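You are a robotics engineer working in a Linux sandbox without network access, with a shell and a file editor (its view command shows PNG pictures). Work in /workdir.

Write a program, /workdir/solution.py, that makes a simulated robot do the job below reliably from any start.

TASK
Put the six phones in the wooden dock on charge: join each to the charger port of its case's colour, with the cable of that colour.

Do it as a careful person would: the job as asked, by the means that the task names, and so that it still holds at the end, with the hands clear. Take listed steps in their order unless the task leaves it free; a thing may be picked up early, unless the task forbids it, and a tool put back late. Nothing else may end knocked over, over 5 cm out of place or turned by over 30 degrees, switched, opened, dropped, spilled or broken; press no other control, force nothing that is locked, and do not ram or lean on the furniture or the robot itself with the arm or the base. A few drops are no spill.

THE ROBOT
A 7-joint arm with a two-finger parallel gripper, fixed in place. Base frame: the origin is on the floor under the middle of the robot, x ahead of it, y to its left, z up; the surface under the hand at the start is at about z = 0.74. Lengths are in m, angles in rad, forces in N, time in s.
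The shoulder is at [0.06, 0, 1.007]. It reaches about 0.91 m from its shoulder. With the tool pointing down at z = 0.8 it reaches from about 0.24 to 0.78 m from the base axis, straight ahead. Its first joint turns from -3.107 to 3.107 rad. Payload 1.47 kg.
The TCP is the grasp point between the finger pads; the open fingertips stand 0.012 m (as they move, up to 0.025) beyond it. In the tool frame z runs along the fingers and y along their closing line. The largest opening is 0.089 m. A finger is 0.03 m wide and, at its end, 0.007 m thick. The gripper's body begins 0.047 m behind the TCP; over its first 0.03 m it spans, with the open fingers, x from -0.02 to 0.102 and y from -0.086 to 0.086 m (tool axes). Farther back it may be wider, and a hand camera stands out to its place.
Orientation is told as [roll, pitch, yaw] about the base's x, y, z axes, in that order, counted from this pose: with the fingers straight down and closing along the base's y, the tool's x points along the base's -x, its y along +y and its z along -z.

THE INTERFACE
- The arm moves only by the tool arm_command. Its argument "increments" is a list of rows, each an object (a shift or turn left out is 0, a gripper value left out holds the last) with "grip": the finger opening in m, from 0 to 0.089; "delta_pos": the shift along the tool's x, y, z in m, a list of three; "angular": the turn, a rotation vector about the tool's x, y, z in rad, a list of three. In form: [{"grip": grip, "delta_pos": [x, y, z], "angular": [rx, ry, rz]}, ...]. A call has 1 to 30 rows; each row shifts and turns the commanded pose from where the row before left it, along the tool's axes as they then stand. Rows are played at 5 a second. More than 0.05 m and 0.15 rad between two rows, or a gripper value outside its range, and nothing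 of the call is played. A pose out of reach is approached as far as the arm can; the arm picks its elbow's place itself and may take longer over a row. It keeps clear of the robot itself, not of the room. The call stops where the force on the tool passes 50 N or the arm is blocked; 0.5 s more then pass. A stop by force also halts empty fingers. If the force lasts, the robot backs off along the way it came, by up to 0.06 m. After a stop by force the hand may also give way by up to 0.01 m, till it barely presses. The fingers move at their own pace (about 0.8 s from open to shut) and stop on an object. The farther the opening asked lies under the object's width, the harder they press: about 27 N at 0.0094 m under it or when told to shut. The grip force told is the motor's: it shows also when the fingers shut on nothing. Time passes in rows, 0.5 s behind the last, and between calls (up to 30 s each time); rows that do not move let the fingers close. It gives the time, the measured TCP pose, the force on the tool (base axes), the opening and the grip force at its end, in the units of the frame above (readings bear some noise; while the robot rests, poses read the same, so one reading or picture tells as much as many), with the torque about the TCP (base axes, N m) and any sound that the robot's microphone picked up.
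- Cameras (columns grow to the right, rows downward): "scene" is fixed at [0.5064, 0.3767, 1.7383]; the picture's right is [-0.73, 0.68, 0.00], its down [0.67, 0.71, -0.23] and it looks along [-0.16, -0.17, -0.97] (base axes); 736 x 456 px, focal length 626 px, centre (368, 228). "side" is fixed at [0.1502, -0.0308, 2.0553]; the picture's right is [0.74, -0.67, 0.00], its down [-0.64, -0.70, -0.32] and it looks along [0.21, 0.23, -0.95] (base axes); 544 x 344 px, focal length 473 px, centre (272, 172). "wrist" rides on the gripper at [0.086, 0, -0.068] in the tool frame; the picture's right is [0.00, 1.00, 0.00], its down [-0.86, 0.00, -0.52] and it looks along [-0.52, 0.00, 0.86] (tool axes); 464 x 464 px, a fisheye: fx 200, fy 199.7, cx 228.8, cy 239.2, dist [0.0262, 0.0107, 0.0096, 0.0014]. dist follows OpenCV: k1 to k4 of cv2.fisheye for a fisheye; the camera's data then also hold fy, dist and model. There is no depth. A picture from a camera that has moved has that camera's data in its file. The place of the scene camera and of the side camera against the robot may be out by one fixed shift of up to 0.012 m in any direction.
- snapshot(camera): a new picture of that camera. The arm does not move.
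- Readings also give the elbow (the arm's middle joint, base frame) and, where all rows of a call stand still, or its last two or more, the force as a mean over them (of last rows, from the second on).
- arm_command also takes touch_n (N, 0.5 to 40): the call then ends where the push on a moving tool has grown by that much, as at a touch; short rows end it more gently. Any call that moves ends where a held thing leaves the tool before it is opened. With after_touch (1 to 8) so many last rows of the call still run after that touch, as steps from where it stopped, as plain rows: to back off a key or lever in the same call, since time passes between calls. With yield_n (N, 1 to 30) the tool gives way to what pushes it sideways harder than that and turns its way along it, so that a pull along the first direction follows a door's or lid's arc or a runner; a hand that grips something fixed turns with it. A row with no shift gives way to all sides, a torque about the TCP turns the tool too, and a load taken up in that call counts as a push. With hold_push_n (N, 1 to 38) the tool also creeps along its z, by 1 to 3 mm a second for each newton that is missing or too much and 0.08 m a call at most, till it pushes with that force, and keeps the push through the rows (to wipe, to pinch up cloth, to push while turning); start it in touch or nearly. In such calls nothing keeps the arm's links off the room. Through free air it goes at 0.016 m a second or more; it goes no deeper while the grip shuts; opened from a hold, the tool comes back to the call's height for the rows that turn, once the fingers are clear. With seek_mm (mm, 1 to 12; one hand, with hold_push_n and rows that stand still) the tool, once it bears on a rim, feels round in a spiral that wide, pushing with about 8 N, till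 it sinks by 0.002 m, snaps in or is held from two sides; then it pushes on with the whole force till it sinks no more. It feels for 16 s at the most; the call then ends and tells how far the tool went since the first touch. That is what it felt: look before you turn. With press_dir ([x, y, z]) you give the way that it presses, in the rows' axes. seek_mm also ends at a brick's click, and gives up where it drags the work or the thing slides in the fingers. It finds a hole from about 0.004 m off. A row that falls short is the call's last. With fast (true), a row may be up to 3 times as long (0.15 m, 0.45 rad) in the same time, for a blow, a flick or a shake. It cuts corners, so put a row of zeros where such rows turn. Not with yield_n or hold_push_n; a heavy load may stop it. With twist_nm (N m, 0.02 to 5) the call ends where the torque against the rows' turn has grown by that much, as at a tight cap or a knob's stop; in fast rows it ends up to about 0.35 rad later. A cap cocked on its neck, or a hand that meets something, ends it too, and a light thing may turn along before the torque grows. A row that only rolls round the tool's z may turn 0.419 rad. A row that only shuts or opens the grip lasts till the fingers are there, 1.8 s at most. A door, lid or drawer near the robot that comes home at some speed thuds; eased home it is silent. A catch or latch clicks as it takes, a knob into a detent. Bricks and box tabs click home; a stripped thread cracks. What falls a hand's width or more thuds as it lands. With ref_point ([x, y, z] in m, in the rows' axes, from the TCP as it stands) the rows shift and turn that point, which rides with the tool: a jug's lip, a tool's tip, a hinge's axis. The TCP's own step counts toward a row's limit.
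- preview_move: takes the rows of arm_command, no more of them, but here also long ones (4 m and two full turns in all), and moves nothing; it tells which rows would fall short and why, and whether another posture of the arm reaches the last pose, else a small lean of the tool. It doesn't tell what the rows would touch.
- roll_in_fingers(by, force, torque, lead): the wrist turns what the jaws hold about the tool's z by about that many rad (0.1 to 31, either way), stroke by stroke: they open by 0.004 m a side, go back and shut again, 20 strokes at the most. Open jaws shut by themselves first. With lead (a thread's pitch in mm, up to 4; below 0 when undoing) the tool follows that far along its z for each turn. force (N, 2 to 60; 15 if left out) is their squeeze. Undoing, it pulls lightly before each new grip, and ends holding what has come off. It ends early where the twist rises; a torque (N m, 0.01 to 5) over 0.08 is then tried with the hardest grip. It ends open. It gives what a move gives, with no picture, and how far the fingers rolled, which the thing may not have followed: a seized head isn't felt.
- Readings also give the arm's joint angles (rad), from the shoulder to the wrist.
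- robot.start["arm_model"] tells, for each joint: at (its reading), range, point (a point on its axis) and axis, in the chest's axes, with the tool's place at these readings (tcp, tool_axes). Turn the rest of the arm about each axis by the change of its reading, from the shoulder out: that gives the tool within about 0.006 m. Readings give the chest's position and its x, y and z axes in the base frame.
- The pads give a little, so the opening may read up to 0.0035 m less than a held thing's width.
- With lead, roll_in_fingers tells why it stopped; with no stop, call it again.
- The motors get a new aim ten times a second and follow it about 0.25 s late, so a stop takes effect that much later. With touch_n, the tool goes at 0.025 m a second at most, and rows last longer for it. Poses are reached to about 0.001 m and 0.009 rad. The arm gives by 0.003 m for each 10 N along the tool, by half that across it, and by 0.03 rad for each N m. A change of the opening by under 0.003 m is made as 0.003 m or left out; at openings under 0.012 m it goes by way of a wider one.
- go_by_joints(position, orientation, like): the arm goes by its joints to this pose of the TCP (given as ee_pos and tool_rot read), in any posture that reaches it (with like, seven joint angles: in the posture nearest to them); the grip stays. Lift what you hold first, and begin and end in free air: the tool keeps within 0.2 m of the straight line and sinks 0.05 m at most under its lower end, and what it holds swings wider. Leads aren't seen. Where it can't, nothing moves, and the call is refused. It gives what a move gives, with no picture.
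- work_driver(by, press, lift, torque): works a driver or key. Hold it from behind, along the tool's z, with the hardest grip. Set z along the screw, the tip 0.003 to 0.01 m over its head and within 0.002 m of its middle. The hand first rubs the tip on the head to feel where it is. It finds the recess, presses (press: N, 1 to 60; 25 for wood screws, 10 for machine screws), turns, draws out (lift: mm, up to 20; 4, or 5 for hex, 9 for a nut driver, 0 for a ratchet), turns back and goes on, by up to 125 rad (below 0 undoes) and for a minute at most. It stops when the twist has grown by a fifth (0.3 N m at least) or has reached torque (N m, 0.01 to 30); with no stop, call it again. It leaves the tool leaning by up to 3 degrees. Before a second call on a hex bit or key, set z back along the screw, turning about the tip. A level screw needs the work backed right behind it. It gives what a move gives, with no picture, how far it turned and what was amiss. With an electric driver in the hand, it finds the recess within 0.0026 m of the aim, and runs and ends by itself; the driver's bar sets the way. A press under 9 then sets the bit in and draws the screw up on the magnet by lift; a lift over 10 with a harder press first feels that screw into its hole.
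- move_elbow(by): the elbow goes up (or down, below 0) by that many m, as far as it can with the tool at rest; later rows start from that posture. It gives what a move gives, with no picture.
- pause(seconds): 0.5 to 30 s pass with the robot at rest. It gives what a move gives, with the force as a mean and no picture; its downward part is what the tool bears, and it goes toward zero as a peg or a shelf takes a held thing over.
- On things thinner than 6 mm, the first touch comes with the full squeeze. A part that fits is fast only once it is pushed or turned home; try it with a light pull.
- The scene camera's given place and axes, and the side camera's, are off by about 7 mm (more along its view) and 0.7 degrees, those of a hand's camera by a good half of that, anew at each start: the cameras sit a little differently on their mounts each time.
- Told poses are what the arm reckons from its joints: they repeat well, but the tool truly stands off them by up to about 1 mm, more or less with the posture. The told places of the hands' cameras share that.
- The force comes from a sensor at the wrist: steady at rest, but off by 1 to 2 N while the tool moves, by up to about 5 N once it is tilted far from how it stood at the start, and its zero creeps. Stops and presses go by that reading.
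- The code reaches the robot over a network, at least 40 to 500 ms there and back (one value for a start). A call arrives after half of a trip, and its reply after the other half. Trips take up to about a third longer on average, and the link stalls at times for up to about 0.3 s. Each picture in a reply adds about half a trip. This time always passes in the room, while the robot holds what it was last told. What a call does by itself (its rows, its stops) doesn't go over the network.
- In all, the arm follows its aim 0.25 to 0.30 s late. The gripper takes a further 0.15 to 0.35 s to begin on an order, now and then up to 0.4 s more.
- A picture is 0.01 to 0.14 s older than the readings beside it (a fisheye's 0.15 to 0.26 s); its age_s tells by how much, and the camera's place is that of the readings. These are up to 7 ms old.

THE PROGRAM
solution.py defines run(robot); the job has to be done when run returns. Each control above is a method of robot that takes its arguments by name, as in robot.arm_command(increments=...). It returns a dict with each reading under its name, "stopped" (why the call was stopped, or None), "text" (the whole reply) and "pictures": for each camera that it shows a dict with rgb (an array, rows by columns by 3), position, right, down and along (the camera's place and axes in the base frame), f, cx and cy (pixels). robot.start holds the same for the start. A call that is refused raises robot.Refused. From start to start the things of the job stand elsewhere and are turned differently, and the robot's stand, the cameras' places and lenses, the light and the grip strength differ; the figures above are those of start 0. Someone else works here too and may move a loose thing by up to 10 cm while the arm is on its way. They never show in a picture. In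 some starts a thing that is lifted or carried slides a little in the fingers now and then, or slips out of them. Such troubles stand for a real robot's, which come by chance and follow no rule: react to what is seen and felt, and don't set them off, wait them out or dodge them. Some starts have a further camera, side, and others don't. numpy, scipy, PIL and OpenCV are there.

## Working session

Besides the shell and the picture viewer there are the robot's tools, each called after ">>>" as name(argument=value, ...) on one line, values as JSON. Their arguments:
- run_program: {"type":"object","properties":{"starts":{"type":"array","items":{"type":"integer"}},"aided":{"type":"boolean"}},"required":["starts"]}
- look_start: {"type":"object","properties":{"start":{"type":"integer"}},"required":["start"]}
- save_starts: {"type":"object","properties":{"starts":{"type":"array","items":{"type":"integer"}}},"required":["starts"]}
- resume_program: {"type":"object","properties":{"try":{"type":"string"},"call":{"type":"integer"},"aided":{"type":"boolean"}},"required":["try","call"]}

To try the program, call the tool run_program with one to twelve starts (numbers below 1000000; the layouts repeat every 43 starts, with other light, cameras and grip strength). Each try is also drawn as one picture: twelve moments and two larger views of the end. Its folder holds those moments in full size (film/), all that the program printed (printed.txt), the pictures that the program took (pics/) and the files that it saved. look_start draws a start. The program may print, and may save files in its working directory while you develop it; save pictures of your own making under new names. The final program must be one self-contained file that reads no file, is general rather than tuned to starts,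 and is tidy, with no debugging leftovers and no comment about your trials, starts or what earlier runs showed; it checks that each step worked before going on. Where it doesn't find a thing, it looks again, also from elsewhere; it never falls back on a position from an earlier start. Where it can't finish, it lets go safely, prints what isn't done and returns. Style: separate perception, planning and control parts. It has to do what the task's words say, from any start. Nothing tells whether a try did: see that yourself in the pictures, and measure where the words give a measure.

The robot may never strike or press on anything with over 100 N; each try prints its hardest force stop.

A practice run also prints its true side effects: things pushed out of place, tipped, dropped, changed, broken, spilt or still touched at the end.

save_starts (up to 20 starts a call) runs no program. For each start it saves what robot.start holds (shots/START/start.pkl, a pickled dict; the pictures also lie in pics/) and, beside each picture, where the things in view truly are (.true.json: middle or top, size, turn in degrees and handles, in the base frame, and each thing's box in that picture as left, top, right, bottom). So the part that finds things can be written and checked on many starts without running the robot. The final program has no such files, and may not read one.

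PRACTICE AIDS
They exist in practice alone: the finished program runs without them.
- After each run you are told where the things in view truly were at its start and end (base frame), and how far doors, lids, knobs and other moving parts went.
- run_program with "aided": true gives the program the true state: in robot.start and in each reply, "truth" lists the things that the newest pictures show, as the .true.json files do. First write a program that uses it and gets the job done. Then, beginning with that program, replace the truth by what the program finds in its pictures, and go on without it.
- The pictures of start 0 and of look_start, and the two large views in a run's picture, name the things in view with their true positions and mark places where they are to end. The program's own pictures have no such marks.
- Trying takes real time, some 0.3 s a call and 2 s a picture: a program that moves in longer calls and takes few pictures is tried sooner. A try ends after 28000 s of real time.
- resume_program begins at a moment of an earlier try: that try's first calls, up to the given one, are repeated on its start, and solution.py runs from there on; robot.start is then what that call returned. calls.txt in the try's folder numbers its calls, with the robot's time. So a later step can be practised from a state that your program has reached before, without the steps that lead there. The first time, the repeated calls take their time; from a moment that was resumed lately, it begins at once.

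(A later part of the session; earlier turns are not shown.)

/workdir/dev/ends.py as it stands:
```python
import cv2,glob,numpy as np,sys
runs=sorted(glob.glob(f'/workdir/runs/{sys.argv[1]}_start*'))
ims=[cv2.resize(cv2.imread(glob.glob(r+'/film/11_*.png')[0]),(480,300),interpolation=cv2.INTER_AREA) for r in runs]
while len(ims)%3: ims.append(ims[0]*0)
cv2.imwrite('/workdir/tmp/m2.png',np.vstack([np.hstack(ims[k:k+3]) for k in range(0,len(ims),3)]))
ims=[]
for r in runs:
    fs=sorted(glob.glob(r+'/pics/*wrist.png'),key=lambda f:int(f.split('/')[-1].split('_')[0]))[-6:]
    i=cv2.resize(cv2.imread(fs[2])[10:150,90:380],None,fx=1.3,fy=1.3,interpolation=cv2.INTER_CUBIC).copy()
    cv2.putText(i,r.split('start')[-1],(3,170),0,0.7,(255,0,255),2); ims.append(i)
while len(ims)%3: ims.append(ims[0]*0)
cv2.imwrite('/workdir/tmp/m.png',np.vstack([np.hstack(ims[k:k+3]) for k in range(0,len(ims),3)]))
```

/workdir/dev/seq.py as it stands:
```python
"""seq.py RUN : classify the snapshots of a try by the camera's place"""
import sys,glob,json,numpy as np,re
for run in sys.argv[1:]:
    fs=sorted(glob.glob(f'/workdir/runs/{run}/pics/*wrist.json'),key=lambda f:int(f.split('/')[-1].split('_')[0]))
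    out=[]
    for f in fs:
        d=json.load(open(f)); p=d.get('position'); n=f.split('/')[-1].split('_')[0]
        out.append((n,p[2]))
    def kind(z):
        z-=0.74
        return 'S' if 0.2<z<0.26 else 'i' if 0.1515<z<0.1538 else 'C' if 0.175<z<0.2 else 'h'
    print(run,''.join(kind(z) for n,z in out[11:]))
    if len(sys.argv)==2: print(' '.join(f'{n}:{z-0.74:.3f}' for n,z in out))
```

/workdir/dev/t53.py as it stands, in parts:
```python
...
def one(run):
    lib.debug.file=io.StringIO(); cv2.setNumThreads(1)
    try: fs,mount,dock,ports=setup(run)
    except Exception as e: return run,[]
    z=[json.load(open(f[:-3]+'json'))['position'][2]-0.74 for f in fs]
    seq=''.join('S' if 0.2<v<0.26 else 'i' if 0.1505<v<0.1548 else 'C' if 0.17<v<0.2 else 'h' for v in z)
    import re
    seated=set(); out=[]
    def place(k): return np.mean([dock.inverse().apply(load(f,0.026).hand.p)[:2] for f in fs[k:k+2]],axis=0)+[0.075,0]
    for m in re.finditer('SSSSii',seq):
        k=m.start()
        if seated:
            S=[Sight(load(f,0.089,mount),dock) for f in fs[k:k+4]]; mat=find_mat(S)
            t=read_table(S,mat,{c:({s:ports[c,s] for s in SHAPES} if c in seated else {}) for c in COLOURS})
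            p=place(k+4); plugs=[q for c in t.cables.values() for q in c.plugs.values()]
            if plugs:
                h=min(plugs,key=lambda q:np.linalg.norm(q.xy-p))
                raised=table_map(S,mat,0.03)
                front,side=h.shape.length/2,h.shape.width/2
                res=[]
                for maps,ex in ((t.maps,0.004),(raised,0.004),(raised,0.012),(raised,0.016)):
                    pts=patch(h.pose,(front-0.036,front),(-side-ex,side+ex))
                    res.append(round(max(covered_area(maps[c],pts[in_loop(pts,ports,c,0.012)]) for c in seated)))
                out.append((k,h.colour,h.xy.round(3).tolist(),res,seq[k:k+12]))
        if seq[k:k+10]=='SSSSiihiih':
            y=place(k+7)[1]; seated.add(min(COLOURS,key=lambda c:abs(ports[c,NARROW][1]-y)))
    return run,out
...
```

View /workdir/tmp/m.png

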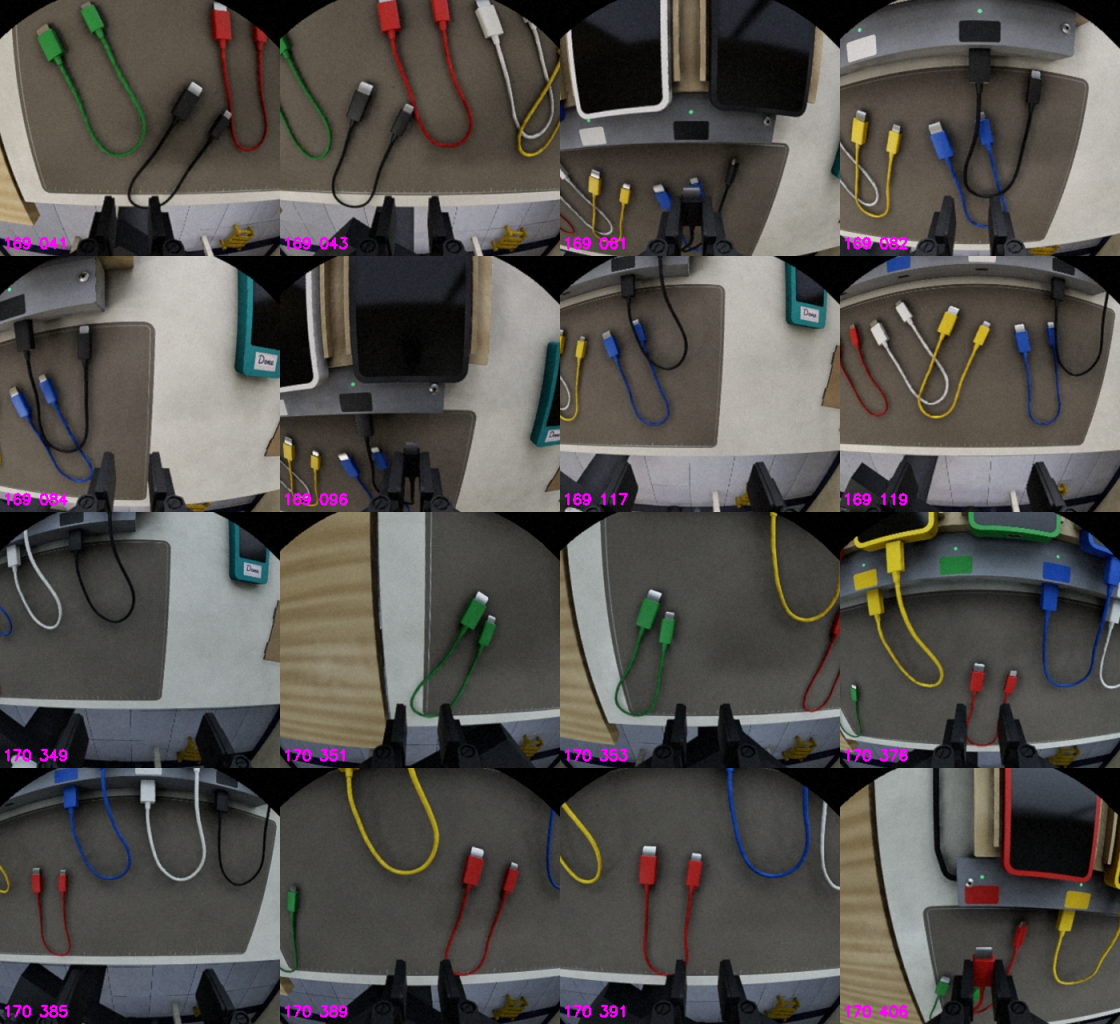

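>>> run_program(starts=[173,174,175,176,177,178,179,180,181,182,183,184])

```text
start 173: the program ran to its end; ended at 798 s after 478 calls; force stops 0; side effects: none; picture: runs/040_start173/film.png
truly, at the start (base frame, m): green usb cable middle [0.394, 0.079, 0.742]; green wide plug middle [0.453, 0.132, 0.744], turned -56.0 degrees; green narrow plug middle [0.478, 0.096, 0.744], turned -56.0 degrees; black usb cable middle [0.29, -0.02, 0.742]; black wide plug middle [0.353, 0.035, 0.744], turned -65.0 degrees; black narrow plug middle [0.372, -0.005, 0.744], turned -65.0 degrees; red usb cable middle [0.391, -0.04, 0.742]; red wide plug middle [0.475, -0.024, 0.744], turned -100.0 degrees; red narrow plug middle [0.468, -0.068, 0.744], turned -100.0 degrees; white usb cable middle [0.315, -0.196, 0.742]; white wide plug middle [0.379, -0.143, 0.744], turned -65.0 degrees; white narrow plug middle [0.398, -0.183, 0.744], turned -65.0 degrees; yellow usb cable middle [0.307, -0.286, 0.742]; yellow wide plug middle [0.377, -0.24, 0.744], turned -72.0 degrees; yellow narrow plug middle [0.391, -0.281, 0.744], turned -72.0 degrees; blue usb cable middle [0.393, -0.343, 0.742]
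truly, at the end (base frame, m): green usb cable middle [0.454, -0.087, 0.771]; green wide plug middle [0.517, -0.06, 0.762], turned -90.0 degrees; green narrow plug middle [0.547, -0.104, 0.797], turned -90.0 degrees; black usb cable middle [0.457, -0.367, 0.768]; black wide plug middle [0.517, -0.33, 0.762], turned -90.0 degrees; black narrow plug middle [0.548, -0.375, 0.797], turned -90.0 degrees; red usb cable middle [0.458, 0.078, 0.769]; red wide plug middle [0.517, 0.12, 0.762], turned -90.0 degrees; red narrow plug middle [0.547, 0.075, 0.797], turned -90.0 degrees; white usb cable middle [0.456, -0.277, 0.768]; white wide plug middle [0.517, -0.24, 0.762], turned -90.0 degrees; white narrow plug middle [0.547, -0.285, 0.797], turned -90.0 degrees; yellow usb cable middle [0.457, -0.008, 0.768]; yellow wide plug middle [0.517, 0.03, 0.763], turned -90.0 degrees; yellow narrow plug middle [0.548, -0.015, 0.797], turned -90.0 degrees; blue usb cable middle [0.456, -0.187, 0.768]
All six phones are on charge.

start 174: the program ran to its end; ended at 772 s after 509 calls; force stops 0; side effects: none; picture: runs/040_start174/film.png
truly, at the start (base frame, m): green usb cable middle [0.194, 0.395, 0.742]; green wide plug middle [0.204, 0.477, 0.744], turned -22.0 degrees; green narrow plug middle [0.245, 0.461, 0.744], turned -22.0 degrees; black usb cable middle [0.293, 0.336, 0.743]; black wide plug middle [0.282, 0.418, 0.744], turned -7.0 degrees; black narrow plug middle [0.325, 0.414, 0.744], turned -7.0 degrees; red usb cable middle [0.324, 0.303, 0.743]; red wide plug middle [0.382, 0.367, 0.745], turned -57.0 degrees; red narrow plug middle [0.403, 0.328, 0.744], turned -57.0 degrees; white usb cable middle [0.439, 0.278, 0.742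]; white wide plug middle [0.467, 0.357, 0.744], turned -35.0 degrees; white narrow plug middle [0.503, 0.332, 0.744], turned -35.0 degrees; yellow usb cable middle [0.503, 0.21, 0.742]; yellow wide plug middle [0.551, 0.28, 0.744], turned -50.0 degrees; yellow narrow plug middle [0.579, 0.246, 0.744], turned -50.0 degrees; blue usb cable middle [0.548, 0.063, 0.742]
truly, at the end (base frame, m): green usb cable middle [0.427, 0.36, 0.769]; green wide plug middle [0.443, 0.429, 0.763], turned -45.0 degrees; green narrow plug middle [0.497, 0.418, 0.797], turned -45.0 degrees; black usb cable middle [0.618, 0.169, 0.769]; black wide plug middle [0.634, 0.238, 0.763], turned -45.0 degrees; black narrow plug middle [0.688, 0.227, 0.797], turned -45.0 degrees; red usb cable middle [0.3, 0.487, 0.768]; red wide plug middle [0.316, 0.557, 0.762], turned -45.0 degrees; red narrow plug middle [0.369, 0.546, 0.797], turned -45.0 degrees; white usb cable middle [0.554, 0.232, 0.77]; white wide plug middle [0.57, 0.301, 0.762], turned -45.0 degrees; white narrow plug middle [0.624, 0.292, 0.797], turned -45.0 degrees; yellow usb cable middle [0.363, 0.423, 0.767]; yellow wide plug middle [0.38, 0.493, 0.762], turned -45.0 degrees; yellow narrow plug middle [0.433, 0.482, 0.797], turned -45.0 degrees; blue usb cable middle [0.489, 0.296, 0.768]
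All six phones are on charge.

start 175: the program ran to its end; ended at 807 s after 567 calls; force stops 0; side effects: none; picture: runs/040_start175/film.png
truly, at the start (base frame, m): green usb cable middle [0.347, 0.36, 0.742]; green wide plug middle [0.39, 0.431, 0.744], turned -47.0 degrees; green narrow plug middle [0.421, 0.399, 0.744], turned -47.0 degrees; black usb cable middle [0.424, 0.259, 0.742]; black wide plug middle [0.451, 0.338, 0.744], turned -34.0 degrees; black narrow plug middle [0.487, 0.314, 0.744], turned -34.0 degrees; red usb cable middle [0.413, 0.158, 0.742]; red wide plug middle [0.475, 0.214, 0.744], turned -63.0 degrees; red narrow plug middle [0.495, 0.175, 0.744], turned -63.0 degrees; white usb cable middle [0.501, 0.145, 0.742]; white wide plug middle [0.574, 0.19, 0.744], turned -82.0 degrees; white narrow plug middle [0.58, 0.147, 0.744], turned -82.0 degrees; yellow usb cable middle [0.656, 0.064, 0.748]; yellow wide plug middle [0.683, 0.144, 0.744], turned -38.0 degrees; yellow narrow plug middle [0.718, 0.117, 0.744], turned -38.0 degrees; blue usb cable middle [0.599, 0.037, 0.742]
truly, at the end (base frame, m): green usb cable middle [0.533, 0.254, 0.769]; green wide plug middle [0.55, 0.323, 0.762], turned -45.0 degrees; green narrow plug middle [0.603, 0.313, 0.797], turned -45.0 degrees; black usb cable middle [0.725, 0.063, 0.769]; black wide plug middle [0.74, 0.132, 0.762], turned -45.0 degrees; black narrow plug middle [0.794, 0.122, 0.797], turned -45.0 degrees; red usb cable middle [0.405, 0.381, 0.768]; red wide plug middle [0.422, 0.45, 0.762], turned -45.0 degrees; red narrow plug middle [0.475, 0.44, 0.797], turned -45.0 degrees; white usb cable middle [0.67, 0.123, 0.769]; white wide plug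 middle [0.677, 0.196, 0.762], turned -45.0 degrees; white narrow plug middle [0.731, 0.185, 0.797], turned -45.0 degrees; yellow usb cable middle [0.47, 0.316, 0.774]; yellow wide plug middle [0.486, 0.387, 0.762], turned -45.0 degrees; yellow narrow plug middle [0.538, 0.376, 0.797], turned -45.0 degrees; blue usb cable middle [0.595, 0.19, 0.768]
All six phones are on charge.

start 176: the program ran to its end; ended at 724 s after 469 calls; force stops 0; side effects: none; picture: runs/040_start176/film.png
truly, at the start (base frame, m): green usb cable middle [0.268, 0.427, 0.742]; green wide plug middle [0.338, 0.472, 0.744], turned -72.0 degrees; green narrow plug middle [0.352, 0.43, 0.744], turned -72.0 degrees; black usb cable middle [0.4, 0.34, 0.742]; black wide plug middle [0.411, 0.423, 0.744], turned -23.0 degrees; black narrow plug middle [0.452, 0.406, 0.744], turned -23.0 degrees; red usb cable middle [0.496, 0.268, 0.742]; red wide plug middle [0.507, 0.349, 0.744], turned -19.0 degrees; red narrow plug middle [0.549, 0.335, 0.744], turned -19.0 degrees; white usb cable middle [0.508, 0.183, 0.742]; white wide plug middle [0.53, 0.263, 0.744], turned -31.0 degrees; white narrow plug middle [0.568, 0.241, 0.744], turned -31.0 degrees; yellow usb cable middle [0.503, 0.091, 0.742]; yellow wide plug middle [0.557, 0.155, 0.744], turned -55.0 degrees; yellow narrow plug middle [0.583, 0.119, 0.744], turned -55.0 degrees; blue usb cable middle [0.668, 0.104, 0.742]
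truly, at the end (base frame, m): green usb cable middle [0.533, 0.325, 0.77]; green wide plug middle [0.55, 0.394, 0.762], turned -45.0 degrees; green narrow plug middle [0.603, 0.384, 0.797], turned -45.0 degrees; black usb cable middle [0.724, 0.134, 0.768]; black wide plug middle [0.74, 0.203, 0.762], turned -45.0 degrees; black narrow plug middle [0.794, 0.193, 0.797], turned -45.0 degrees; red usb cable middle [0.402, 0.454, 0.767]; red wide plug middle [0.422, 0.521, 0.763], turned -45.0 degrees; red narrow plug middle [0.475, 0.511, 0.797], turned -45.0 degrees; white usb cable middle [0.66, 0.197, 0.769]; white wide plug middle [0.677, 0.266, 0.762], turned -45.0 degrees; white narrow plug middle [0.73, 0.256, 0.797], turned -45.0 degrees; yellow usb cable middle [0.469, 0.388, 0.768]; yellow wide plug middle [0.486, 0.458, 0.762], turned -45.0 degrees; yellow narrow plug middle [0.539, 0.447, 0.797], turned -45.0 degrees; blue usb cable middle [0.596, 0.261, 0.77]
All six phones are on charge.

start 177: the program ran to its end; ended at 693 s after 446 calls; force stops 0; side effects: none; picture: runs/040_start177/film.png
truly, at the start (base frame, m): green usb cable middle [0.245, 0.34, 0.743]; green wide plug middle [0.307, 0.397, 0.744], turned -62.0 degrees; green narrow plug middle [0.326, 0.359, 0.745], turned -62.0 degrees; black usb cable middle [0.308, 0.35, 0.742]; black wide plug middle [0.38, 0.392, 0.744], turned -75.0 degrees; black narrow plug middle [0.392, 0.35, 0.744], turned -74.0 degrees; red usb cable middle [0.422, 0.33, 0.742]; red wide plug middle [0.462, 0.407, 0.744], turned -52.0 degrees; red narrow plug middle [0.49, 0.372, 0.744], turned -52.0 degrees; white usb cable middle [0.532, 0.204, 0.742]; white wide plug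 middle [0.574, 0.276, 0.744], turned -45.0 degrees; white narrow plug middle [0.605, 0.245, 0.744], turned -45.0 degrees; yellow usb cable middle [0.56, 0.1, 0.742]; yellow wide plug middle [0.58, 0.181, 0.744], turned -29.0 degrees; yellow narrow plug middle [0.619, 0.16, 0.744], turned -29.0 degrees; blue usb cable middle [0.577, 0.021, 0.742]
truly, at the end (base frame, m): green usb cable middle [0.534, 0.325, 0.766]; green wide plug middle [0.549, 0.393, 0.761], turned -45.0 degrees; green narrow plug middle [0.603, 0.383, 0.797], turned -45.0 degrees; black usb cable middle [0.724, 0.134, 0.766]; black wide plug middle [0.74, 0.203, 0.762], turned -45.0 degrees; black narrow plug middle [0.794, 0.192, 0.797], turned -45.0 degrees; red usb cable middle [0.418, 0.449, 0.762]; red wide plug middle [0.422, 0.521, 0.762], turned -45.0 degrees; red narrow plug middle [0.475, 0.51, 0.797], turned -45.0 degrees; white usb cable middle [0.661, 0.197, 0.769]; white wide plug middle [0.677, 0.266, 0.762], turned -45.0 degrees; white narrow plug middle [0.731, 0.256, 0.797], turned -45.0 degrees; yellow usb cable middle [0.469, 0.387, 0.768]; yellow wide plug middle [0.486, 0.457, 0.762], turned -45.0 degrees; yellow narrow plug middle [0.539, 0.446, 0.797], turned -45.0 degrees; blue usb cable middle [0.596, 0.261, 0.766]
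All six phones are on charge.

start 178: the program ran to its end; ended at 657 s after 445 calls; force stops 0; side effects: none; picture: runs/040_start178/film.png
truly, at the start (base frame, m): green usb cable middle [0.172, 0.457, 0.742]; green wide plug middle [0.236, 0.51, 0.744], turned -65.0 degrees; green narrow plug middle [0.255, 0.471, 0.744], turned -65.0 degrees; black usb cable middle [0.283, 0.35, 0.742]; black wide plug middle [0.3, 0.432, 0.744], turned -27.0 degrees; black narrow plug middle [0.339, 0.412, 0.744], turned -27.0 degrees; red usb cable middle [0.406, 0.352, 0.742]; red wide plug middle [0.436, 0.43, 0.744], turned -37.0 degrees; red narrow plug middle [0.472, 0.403, 0.744], turned -37.0 degrees; white usb cable middle [0.467, 0.284, 0.742]; white wide plug middle [0.501, 0.36, 0.744], turned -40.0 degrees; white narrow plug middle [0.535, 0.332, 0.744], turned -40.0 degrees; yellow usb cable middle [0.532, 0.192, 0.744]; yellow wide plug middle [0.55, 0.277, 0.744], turned -26.0 degrees; yellow narrow plug middle [0.592, 0.249, 0.745], turned -28.0 degrees; blue usb cable middle [0.576, 0.187, 0.742]
truly, at the end (base frame, m): green usb cable middle [0.462, 0.395, 0.769]; green wide plug middle [0.478, 0.464, 0.762], turned -45.0 degrees; green narrow plug middle [0.532, 0.455, 0.797], turned -45.0 degrees; black usb cable middle [0.653, 0.204, 0.768]; black wide plug middle [0.67, 0.274, 0.762], turned -45.0 degrees; black narrow plug middle [0.723, 0.263, 0.797], turned -45.0 degrees; red usb cable middle [0.335, 0.523, 0.769]; red wide plug middle [0.351, 0.592, 0.762], turned -45.0 degrees; red narrow plug middle [0.404, 0.581, 0.797], turned -45.0 degrees; white usb cable middle [0.59, 0.268, 0.767]; white wide plug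 middle [0.606, 0.337, 0.761], turned -45.0 degrees; white narrow plug middle [0.659, 0.326, 0.797], turned -45.0 degrees; yellow usb cable middle [0.399, 0.459, 0.767]; yellow wide plug middle [0.415, 0.528, 0.761], turned -45.0 degrees; yellow narrow plug middle [0.469, 0.518, 0.797], turned -45.0 degrees; blue usb cable middle [0.526, 0.332, 0.769]
All six phones are on charge.

start 179: the program ran to its end; ended at 889 s after 514 calls; force stops 0; side effects: none; picture: runs/040_start179/film.png
truly, at the start (base frame, m): green usb cable middle [0.377, 0.125, 0.742]; green wide plug middle [0.441, 0.178, 0.744], turned -66.0 degrees; green narrow plug middle [0.46, 0.138, 0.744], turned -66.0 degrees; black usb cable middle [0.332, 0.03, 0.742]; black wide plug middle [0.405, 0.071, 0.744], turned -76.0 degrees; black narrow plug middle [0.416, 0.028, 0.744], turned -76.0 degrees; red usb cable middle [0.374, -0.056, 0.742]; red wide plug middle [0.449, -0.019, 0.744], turned -79.0 degrees; red narrow plug middle [0.458, -0.062, 0.744], turned -79.0 degrees; white usb cable middle [0.39, -0.122, 0.742]; white wide plug middle [0.474, -0.123, 0.744], turned -105.0 degrees; white narrow plug middle [0.462, -0.165, 0.744], turned -105.0 degrees; yellow usb cable middle [0.324, -0.221, 0.742]; yellow wide plug middle [0.399, -0.182, 0.744], turned -78.0 degrees; yellow narrow plug middle [0.408, -0.225, 0.744], turned -78.0 degrees; blue usb cable middle [0.396, -0.356, 0.742]
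truly, at the end (base frame, m): green usb cable middle [0.457, -0.048, 0.768]; green wide plug middle [0.517, -0.01, 0.762], turned -90.0 degrees; green narrow plug middle [0.547, -0.056, 0.797], turned -90.0 degrees; black usb cable middle [0.457, -0.317, 0.767]; black wide plug middle [0.517, -0.28, 0.762], turned -90.0 degrees; black narrow plug middle [0.547, -0.325, 0.797], turned -90.0 degrees; red usb cable middle [0.456, 0.133, 0.769]; red wide plug middle [0.517, 0.17, 0.762], turned -90.0 degrees; red narrow plug middle [0.547, 0.125, 0.797], turned -91.0 degrees; white usb cable middle [0.456, -0.227, 0.77]; white wide plug middle [0.517, -0.19, 0.762], turned -90.0 degrees; white narrow plug middle [0.547, -0.235, 0.797], turned -90.0 degrees; yellow usb cable middle [0.455, 0.043, 0.768]; yellow wide plug middle [0.517, 0.08, 0.762], turned -90.0 degrees; yellow narrow plug middle [0.546, 0.035, 0.797], turned -90.0 degrees; blue usb cable middle [0.456, -0.137, 0.766]
All six phones are on charge.

start 180: the program ran to its end; ended at 660 s after 443 calls; force stops 0; side effects: none; picture: runs/040_start180/film.png
truly, at the start (base frame, m): green usb cable middle [0.198, 0.378, 0.742]; green wide plug middle [0.275, 0.409, 0.744], turned -83.0 degrees; green narrow plug middle [0.28, 0.365, 0.744], turned -83.0 degrees; black usb cable middle [0.388, 0.312, 0.742]; black wide plug middle [0.43, 0.384, 0.744], turned -46.0 degrees; black narrow plug middle [0.461, 0.352, 0.744], turned -46.0 degrees; red usb cable middle [0.397, 0.242, 0.742]; red wide plug middle [0.467, 0.289, 0.744], turned -72.0 degrees; red narrow plug middle [0.481, 0.247, 0.744], turned -72.0 degrees; white usb cable middle [0.474, 0.157, 0.742]; white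 wide plug middle [0.527, 0.221, 0.744], turned -55.0 degrees; white narrow plug middle [0.553, 0.185, 0.744], turned -55.0 degrees; yellow usb cable middle [0.512, 0.048, 0.742]; yellow wide plug middle [0.56, 0.117, 0.744], turned -50.0 degrees; yellow narrow plug middle [0.588, 0.083, 0.744], turned -50.0 degrees; blue usb cable middle [0.751, 0.01, 0.742]
truly, at the end (base frame, m): green usb cable middle [0.497, 0.289, 0.77]; green wide plug middle [0.514, 0.358, 0.762], turned -45.0 degrees; green narrow plug middle [0.567, 0.348, 0.797], turned -44.0 degrees; black usb cable middle [0.688, 0.098, 0.769]; black wide plug middle [0.705, 0.167, 0.762], turned -45.0 degrees; black narrow plug middle [0.758, 0.156, 0.797], turned -45.0 degrees; red usb cable middle [0.371, 0.417, 0.768]; red wide plug middle [0.387, 0.486, 0.762], turned -45.0 degrees; red narrow plug middle [0.44, 0.476, 0.797], turned -45.0 degrees; white usb cable middle [0.624, 0.162, 0.769]; white wide plug middle [0.641, 0.231, 0.762], turned -45.0 degrees; white narrow plug middle [0.694, 0.221, 0.797], turned -46.0 degrees; yellow usb cable middle [0.434, 0.353, 0.768]; yellow wide plug middle [0.45, 0.422, 0.762], turned -45.0 degrees; yellow narrow plug middle [0.504, 0.412, 0.797], turned -45.0 degrees; blue usb cable middle [0.56, 0.226, 0.77]
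All six phones are on charge.

start 181: the program ran to its end; ended at 695 s after 445 calls; force stops 0; side effects: none; picture: runs/040_start181/film.png
truly, at the start (base frame, m): green usb cable middle [0.424, 0.25, 0.742]; green wide plug middle [0.504, 0.226, 0.744], turned -122.0 degrees; green narrow plug middle [0.481, 0.189, 0.744], turned -122.0 degrees; black usb cable middle [0.395, 0.052, 0.743]; black wide plug middle [0.459, 0.107, 0.744], turned -64.0 degrees; black narrow plug middle [0.476, 0.068, 0.745], turned -63.0 degrees; red usb cable middle [0.417, 0.009, 0.743]; red wide plug middle [0.5, 0.015, 0.744], turned -102.0 degrees; red narrow plug middle [0.491, -0.028, 0.744], turned -102.0 degrees; white usb cable middle [0.364, -0.134, 0.742]; white wide plug middle [0.443, -0.108, 0.744], turned -87.0 degrees; white narrow plug middle [0.445, -0.152, 0.744], turned -87.0 degrees; yellow usb cable middle [0.436, -0.23, 0.742]; yellow wide plug middle [0.519, -0.218, 0.744], turned -97.0 degrees; yellow narrow plug middle [0.514, -0.262, 0.744], turned -97.0 degrees; blue usb cable middle [0.484, -0.353, 0.742]
truly, at the end (base frame, m): green usb cable middle [0.506, -0.047, 0.769]; green wide plug middle [0.567, -0.01, 0.762], turned -90.0 degrees; green narrow plug middle [0.597, -0.055, 0.797], turned -90.0 degrees; black usb cable middle [0.508, -0.318, 0.764]; black wide plug middle [0.567, -0.28, 0.762], turned -90.0 degrees; black narrow plug middle [0.597, -0.324, 0.796], turned -90.0 degrees; red usb cable middle [0.507, 0.133, 0.769]; red wide plug middle [0.567, 0.17, 0.762], turned -90.0 degrees; red narrow plug middle [0.598, 0.125, 0.797], turned -90.0 degrees; white usb cable middle [0.506, -0.227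, 0.769]; white wide plug middle [0.567, -0.19, 0.762], turned -90.0 degrees; white narrow plug middle [0.598, -0.235, 0.797], turned -90.0 degrees; yellow usb cable middle [0.507, 0.043, 0.768]; yellow wide plug middle [0.567, 0.08, 0.762], turned -90.0 degrees; yellow narrow plug middle [0.598, 0.036, 0.797], turned -90.0 degrees; blue usb cable middle [0.506, -0.137, 0.768]
All six phones are on charge.

start 182: the program ran to its end; ended at 748 s after 500 calls; force stops 0; side effects: none; picture: runs/040_start182/film.png
truly, at the start (base frame, m): green usb cable middle [0.367, 0.378, 0.742]; green wide plug middle [0.398, 0.455, 0.744], turned -37.0 degrees; green narrow plug middle [0.434, 0.429, 0.744], turned -37.0 degrees; black usb cable middle [0.361, 0.331, 0.744]; black wide plug middle [0.439, 0.359, 0.745], turned -87.0 degrees; black narrow plug middle [0.444, 0.315, 0.744], turned -86.0 degrees; red usb cable middle [0.473, 0.204, 0.742]; red wide plug middle [0.49, 0.286, 0.744], turned -27.0 degrees; red narrow plug middle [0.529, 0.266, 0.744], turned -27.0 degrees; white usb cable middle [0.542, 0.16, 0.742]; white wide plug middle [0.599, 0.221, 0.744], turned -58.0 degrees; white narrow plug middle [0.622, 0.184, 0.744], turned -58.0 degrees; yellow usb cable middle [0.626, 0.147, 0.742]; yellow wide plug middle [0.7, 0.191, 0.744], turned -80.0 degrees; yellow narrow plug middle [0.708, 0.148, 0.744], turned -80.0 degrees; blue usb cable middle [0.644, -0.055, 0.742]
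truly, at the end (base frame, m): green usb cable middle [0.569, 0.289, 0.768]; green wide plug middle [0.585, 0.358, 0.762], turned -45.0 degrees; green narrow plug middle [0.638, 0.348, 0.797], turned -45.0 degrees; black usb cable middle [0.759, 0.098, 0.77]; black wide plug middle [0.776, 0.167, 0.762], turned -45.0 degrees; black narrow plug middle [0.829, 0.157, 0.797], turned -45.0 degrees; red usb cable middle [0.441, 0.417, 0.768]; red wide plug middle [0.457, 0.486, 0.763], turned -45.0 degrees; red narrow plug middle [0.51, 0.475, 0.797], turned -45.0 degrees; white usb cable middle [0.695, 0.161, 0.77]; white wide plug middle [0.712, 0.231, 0.762], turned -45.0 degrees; white narrow plug middle [0.766, 0.22, 0.797], turned -45.0 degrees; yellow usb cable middle [0.511, 0.35, 0.77]; yellow wide plug middle [0.521, 0.422, 0.762], turned -45.0 degrees; yellow narrow plug middle [0.575, 0.412, 0.797], turned -45.0 degrees; blue usb cable middle [0.632, 0.225, 0.768]
All six phones are on charge.

start 183: the program ran to its end; ended at 712 s after 471 calls; force stops 0; side effects: none; picture: runs/040_start183/film.png
truly, at the start (base frame, m): green usb cable middle [0.209, 0.389, 0.742]; green wide plug middle [0.272, 0.444, 0.744], turned -64.0 degrees; green narrow plug middle [0.291, 0.404, 0.744], turned -64.0 degrees; black usb cable middle [0.38, 0.396, 0.742]; black wide plug middle [0.405, 0.475, 0.744], turned -32.0 degrees; black narrow plug middle [0.442, 0.452, 0.744], turned -32.0 degrees; red usb cable middle [0.4, 0.311, 0.743]; red wide plug middle [0.438, 0.384, 0.744], turned -44.0 degrees; red narrow plug middle [0.47, 0.357, 0.744], turned -44.0 degrees; white usb cable middle [0.443, 0.27, 0.743]; white wide plug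 middle [0.524, 0.294, 0.744], turned -87.0 degrees; white narrow plug middle [0.523, 0.255, 0.744], turned -84.0 degrees; yellow usb cable middle [0.597, 0.176, 0.742]; yellow wide plug middle [0.606, 0.258, 0.744], turned -23.0 degrees; yellow narrow plug middle [0.648, 0.244, 0.744], turned -22.0 degrees; blue usb cable middle [0.62, 0.135, 0.744]
truly, at the end (base frame, m): green usb cable middle [0.497, 0.36, 0.77]; green wide plug middle [0.514, 0.429, 0.762], turned -45.0 degrees; green narrow plug middle [0.567, 0.419, 0.797], turned -45.0 degrees; black usb cable middle [0.688, 0.169, 0.767]; black wide plug middle [0.705, 0.238, 0.762], turned -45.0 degrees; black narrow plug middle [0.758, 0.228, 0.796], turned -45.0 degrees; red usb cable middle [0.369, 0.487, 0.767]; red wide plug middle [0.387, 0.557, 0.762], turned -45.0 degrees; red narrow plug middle [0.438, 0.546, 0.796], turned -45.0 degrees; white usb cable middle [0.625, 0.233, 0.768]; white wide plug middle [0.641, 0.302, 0.762], turned -45.0 degrees; white narrow plug middle [0.694, 0.291, 0.797], turned -45.0 degrees; yellow usb cable middle [0.433, 0.423, 0.769]; yellow wide plug middle [0.45, 0.493, 0.762], turned -45.0 degrees; yellow narrow plug middle [0.503, 0.481, 0.797], turned -45.0 degrees; blue usb cable middle [0.561, 0.296, 0.769]
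All six phones are on charge.

start 184: the program ran to its end; ended at 635 s after 450 calls; force stops 0; side effects: none; picture: runs/040_start184/film.png
truly, at the start (base frame, m): green usb cable middle [0.278, 0.358, 0.742]; green wide plug middle [0.287, 0.441, 0.744], turned -22.0 degrees; green narrow plug middle [0.328, 0.425, 0.744], turned -22.0 degrees; black usb cable middle [0.269, 0.204, 0.742]; black wide plug middle [0.3, 0.281, 0.744], turned -37.0 degrees; black narrow plug middle [0.335, 0.255, 0.744], turned -37.0 degrees; red usb cable middle [0.381, 0.191, 0.742]; red wide plug middle [0.42, 0.265, 0.744], turned -44.0 degrees; red narrow plug middle [0.452, 0.235, 0.744], turned -44.0 degrees; white usb cable middle [0.491, 0.118, 0.742]; white wide plug middle [0.507, 0.2, 0.744], turned -26.0 degrees; white narrow plug middle [0.546, 0.18, 0.744], turned -26.0 degrees; yellow usb cable middle [0.515, 0.016, 0.742]; yellow wide plug middle [0.555, 0.09, 0.744], turned -44.0 degrees; yellow narrow plug middle [0.587, 0.059, 0.744], turned -44.0 degrees; blue usb cable middle [0.64, -0.038, 0.742]
truly, at the end (base frame, m): green usb cable middle [0.463, 0.254, 0.764]; green wide plug middle [0.479, 0.323, 0.761], turned -45.0 degrees; green narrow plug middle [0.532, 0.313, 0.796], turned -45.0 degrees; black usb cable middle [0.653, 0.063, 0.767]; black wide plug middle [0.67, 0.132, 0.762], turned -45.0 degrees; black narrow plug middle [0.723, 0.122, 0.797], turned -45.0 degrees; red usb cable middle [0.334, 0.381, 0.772]; red wide plug middle [0.351, 0.451, 0.762], turned -45.0 degrees; red narrow plug middle [0.405, 0.44, 0.797], turned -44.0 degrees; white usb cable middle [0.589, 0.126, 0.769]; white wide plug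 middle [0.606, 0.196, 0.762], turned -45.0 degrees; white narrow plug middle [0.659, 0.184, 0.797], turned -45.0 degrees; yellow usb cable middle [0.399, 0.317, 0.768]; yellow wide plug middle [0.415, 0.387, 0.762], turned -45.0 degrees; yellow narrow plug middle [0.469, 0.377, 0.797], turned -45.0 degrees; blue usb cable middle [0.526, 0.19, 0.767]
All six phones are on charge.
```

```bash
cd /workdir; cmp solution.py tmp/final_039.py && echo same; python3 dev/ends.py 040; python3 dev/seq.py $(cd runs; ls -d 040_*) | sed 's/SSSSiihiih/J /g; s/SSSSiih/p /g'
```

```text
same
040_start173 J p J J J J J CCCCCC
040_start174 p p J J J J J J CCCCCC
040_start175 p J J SSSSiiCp J J p CJ J CCCCCC
040_start176 p J p ihhJ J J J CCCCCC
040_start177 J J J J J J CCCCCC
040_start178 J J J J J J CCCCCC
040_start179 p J J J J p J J CCCCCC
040_start180 J J J J J J CCCCCC
040_start181 J J J J J J CCCCCC
040_start182 p p J p ihCJ J J J CCCCCC
040_start183 p J J J J J J CCCCCC
040_start184 J SSSSSJ J J p ihhJ CCCCCC
```

View /workdir/tmp/m.png

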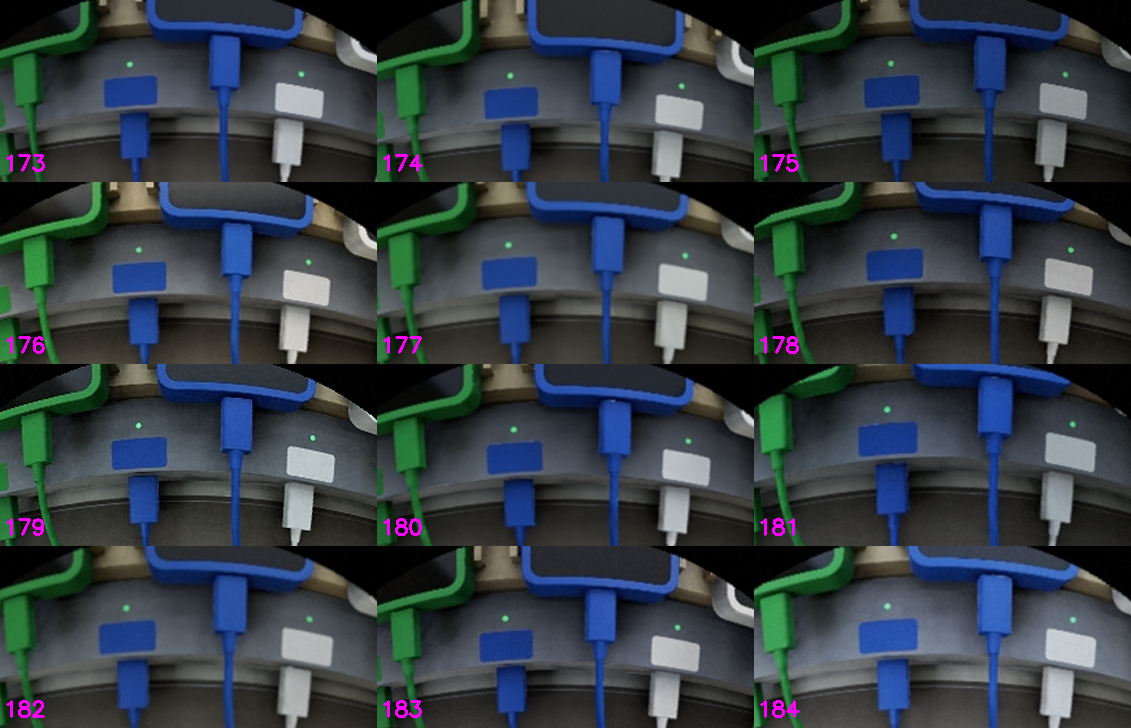

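```bash
cd /workdir; cat dev/seq.py; cat dev/ev.py; for d in runs/040_*; do echo == $d; cat $d/printed.txt | tail -8; done
```

```text
"""seq.py RUN : classify the snapshots of a try by the camera's place"""
import sys,glob,json,numpy as np,re
for run in sys.argv[1:]:
    fs=sorted(glob.glob(f'/workdir/runs/{run}/pics/*wrist.json'),key=lambda f:int(f.split('/')[-1].split('_')[0]))
    out=[]
    for f in fs:
        d=json.load(open(f)); p=d.get('position'); n=f.split('/')[-1].split('_')[0]
        out.append((n,p[2]))
    def kind(z):
        z-=0.74
        return 'S' if 0.2<z<0.26 else 'i' if 0.1515<z<0.1538 else 'C' if 0.175<z<0.2 else 'h'
    print(run,''.join(kind(z) for n,z in out[11:]))
    if len(sys.argv)==2: print(' '.join(f'{n}:{z-0.74:.3f}' for n,z in out))
"""ev.py run:first:last ... : the try's snapshots by their index after the first eleven"""
import sys,glob,cv2,numpy as np
ims=[]
for a in sys.argv[1:]:
    run,lo,hi=a.split(':')
    fs=sorted(glob.glob(f'/workdir/runs/{run}/pics/*wrist.png'),key=lambda f:int(f.split('/')[-1].split('_')[0]))[11:]
    for k in eval(f'[{lo}]') if hi=='' else range(int(lo),int(hi)):
        i=cv2.imread(fs[k])[20:340,60:410].copy(); cv2.putText(i,run[-3:]+' '+fs[k].split('/')[-1][:3],(3,310),0,0.6,(255,0,255),2); ims.append(i)
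while len(ims)%4: ims.append(ims[0]*0)
cv2.imwrite('/workdir/tmp/m.png',np.vstack([np.hstack(ims[k:k+4]) for k in range(0,len(ims),4)]))
== runs/040_start173
All six phones are on charge.
== runs/040_start174
All six phones are on charge.
== runs/040_start175
All six phones are on charge.
== runs/040_start176
All six phones are on charge.
== runs/040_start177
All six phones are on charge.
== runs/040_start178
All six phones are on charge.
== runs/040_start179
All six phones are on charge.
== runs/040_start180
All six phones are on charge.
== runs/040_start181
All six phones are on charge.
== runs/040_start182
All six phones are on charge.
== runs/040_start183
All six phones are on charge.
== runs/040_start184
All six phones are on charge.
```

```bash
cd /workdir; python3 dev/ev.py 040_start175:31,32,33,34,65,66,67,68: 040_start182:28,29,30,31,32,33,34,35: ; cp tmp/m.png tmp/m1.png; python3 dev/ev.py 040_start184:10,11,12,13,14,15,16,17,18,19,20,21: ; cp tmp/m.png tmp/m2.png; python3 dev/seq.py 040_start175; python3 dev/seq.py 040_start182; python3 dev/seq.py 040_start184
```

```text
040_start175 SSSSiihSSSSiihiihSSSSiihiihSSSSiiCSSSSiihSSSSiihiihSSSSiihiihSSSSiihCSSSSiihiihSSSSiihiihCCCCCC
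000:0.426 002:0.380 005:0.340 007:0.163 010:0.163 012:0.163 015:0.194 017:0.193 020:0.161 022:0.162 024:0.163 031:0.218 033:0.217 035:0.217 038:0.217 041:0.152 043:0.153 062:0.160 073:0.218 075:0.217 078:0.217 080:0.217 083:0.153 085:0.153 102:0.159 120:0.153 122:0.152 134:0.146 152:0.218 154:0.218 156:0.217 158:0.217 161:0.152 163:0.153 178:0.159 196:0.152 198:0.152 210:0.146 229:0.218 231:0.217 234:0.218 236:0.218 238:0.152 240:0.152 249:0.178 253:0.217 255:0.217 257:0.218 259:0.217 262:0.153 264:0.153 278:0.159 288:0.217 290:0.218 292:0.218 294:0.217 296:0.153 298:0.153 315:0.160 332:0.152 334:0.153 343:0.147 360:0.218 362:0.218 364:0.217 366:0.217 369:0.153 371:0.153 385:0.161 402:0.152 405:0.152 414:0.145 433:0.218 435:0.218 437:0.218 439:0.217 441:0.152 443:0.152 457:0.159 464:0.178 469:0.218 471:0.217 473:0.217 475:0.217 477:0.153 479:0.152 493:0.158 511:0.153 513:0.152 524:0.164 541:0.217 543:0.217 545:0.217 548:0.218 550:0.152 552:0.152 565:0.160 582:0.153 584:0.153 594:0.146 609:0.178 611:0.177 613:0.177 615:0.178 617:0.178 619:0.178
040_start182 SSSSiihSSSSiihSSSSiihiihSSSSiihihCSSSSiihiihSSSSiihiihSSSSiihiihSSSSiihiihCCCCCC
000:0.390 002:0.380 005:0.340 007:0.163 010:0.162 012:0.163 015:0.194 017:0.193 020:0.162 022:0.163 024:0.163 031:0.217 033:0.218 035:0.217 038:0.217 041:0.153 043:0.152 060:0.159 071:0.218 073:0.218 076:0.218 078:0.217 081:0.152 083:0.153 100:0.160 110:0.218 112:0.218 115:0.217 117:0.218 120:0.153 122:0.154 138:0.159 156:0.153 159:0.152 170:0.147 187:0.218 190:0.218 192:0.218 194:0.217 196:0.153 198:0.153 215:0.171 233:0.152 235:0.154 245:0.176 263:0.217 265:0.217 267:0.218 269:0.218 271:0.153 273:0.153 288:0.160 305:0.152 307:0.152 316:0.145 333:0.217 335:0.218 338:0.217 340:0.217 342:0.152 344:0.152 358:0.159 375:0.153 377:0.152 386:0.146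 403:0.217 405:0.217 407:0.217 409:0.217 412:0.152 414:0.153 427:0.158 444:0.152 446:0.152 457:0.161 473:0.217 475:0.217 477:0.218 479:0.217 482:0.152 484:0.152 497:0.158 514:0.153 516:0.152 525:0.145 540:0.176 542:0.176 544:0.177 546:0.177 548:0.177 550:0.178
040_start184 SSSSiihiihSSSSSSSSSiihiihSSSSiihiihSSSSiihiihSSSSiihihhSSSSiihiihCCCCCC
000:0.354 002:0.380 004:0.340 007:0.163 009:0.163 011:0.163 014:0.194 016:0.193 019:0.161 021:0.162 023:0.163 030:0.218 032:0.218 034:0.218 037:0.218 039:0.153 042:0.152 058:0.159 078:0.153 080:0.153 091:0.145 113:0.218 115:0.218 117:0.218 119:0.218 124:0.218 126:0.218 128:0.217 131:0.218 133:0.218 135:0.152 138:0.152 154:0.159 171:0.152 173:0.153 183:0.147 201:0.218 203:0.217 205:0.218 208:0.218 210:0.152 212:0.152 227:0.159 244:0.153 246:0.153 257:0.146 274:0.217 276:0.217 278:0.217 280:0.217 283:0.153 285:0.153 299:0.158 317:0.152 319:0.152 328:0.147 345:0.218 348:0.217 350:0.218 352:0.218 354:0.153 356:0.153 370:0.159 387:0.152 389:0.151 400:0.144 417:0.218 419:0.218 421:0.217 423:0.217 425:0.153 428:0.152 442:0.158 459:0.152 461:0.152 472:0.146 486:0.178 488:0.177 490:0.177 492:0.176 495:0.177 497:0.177
```

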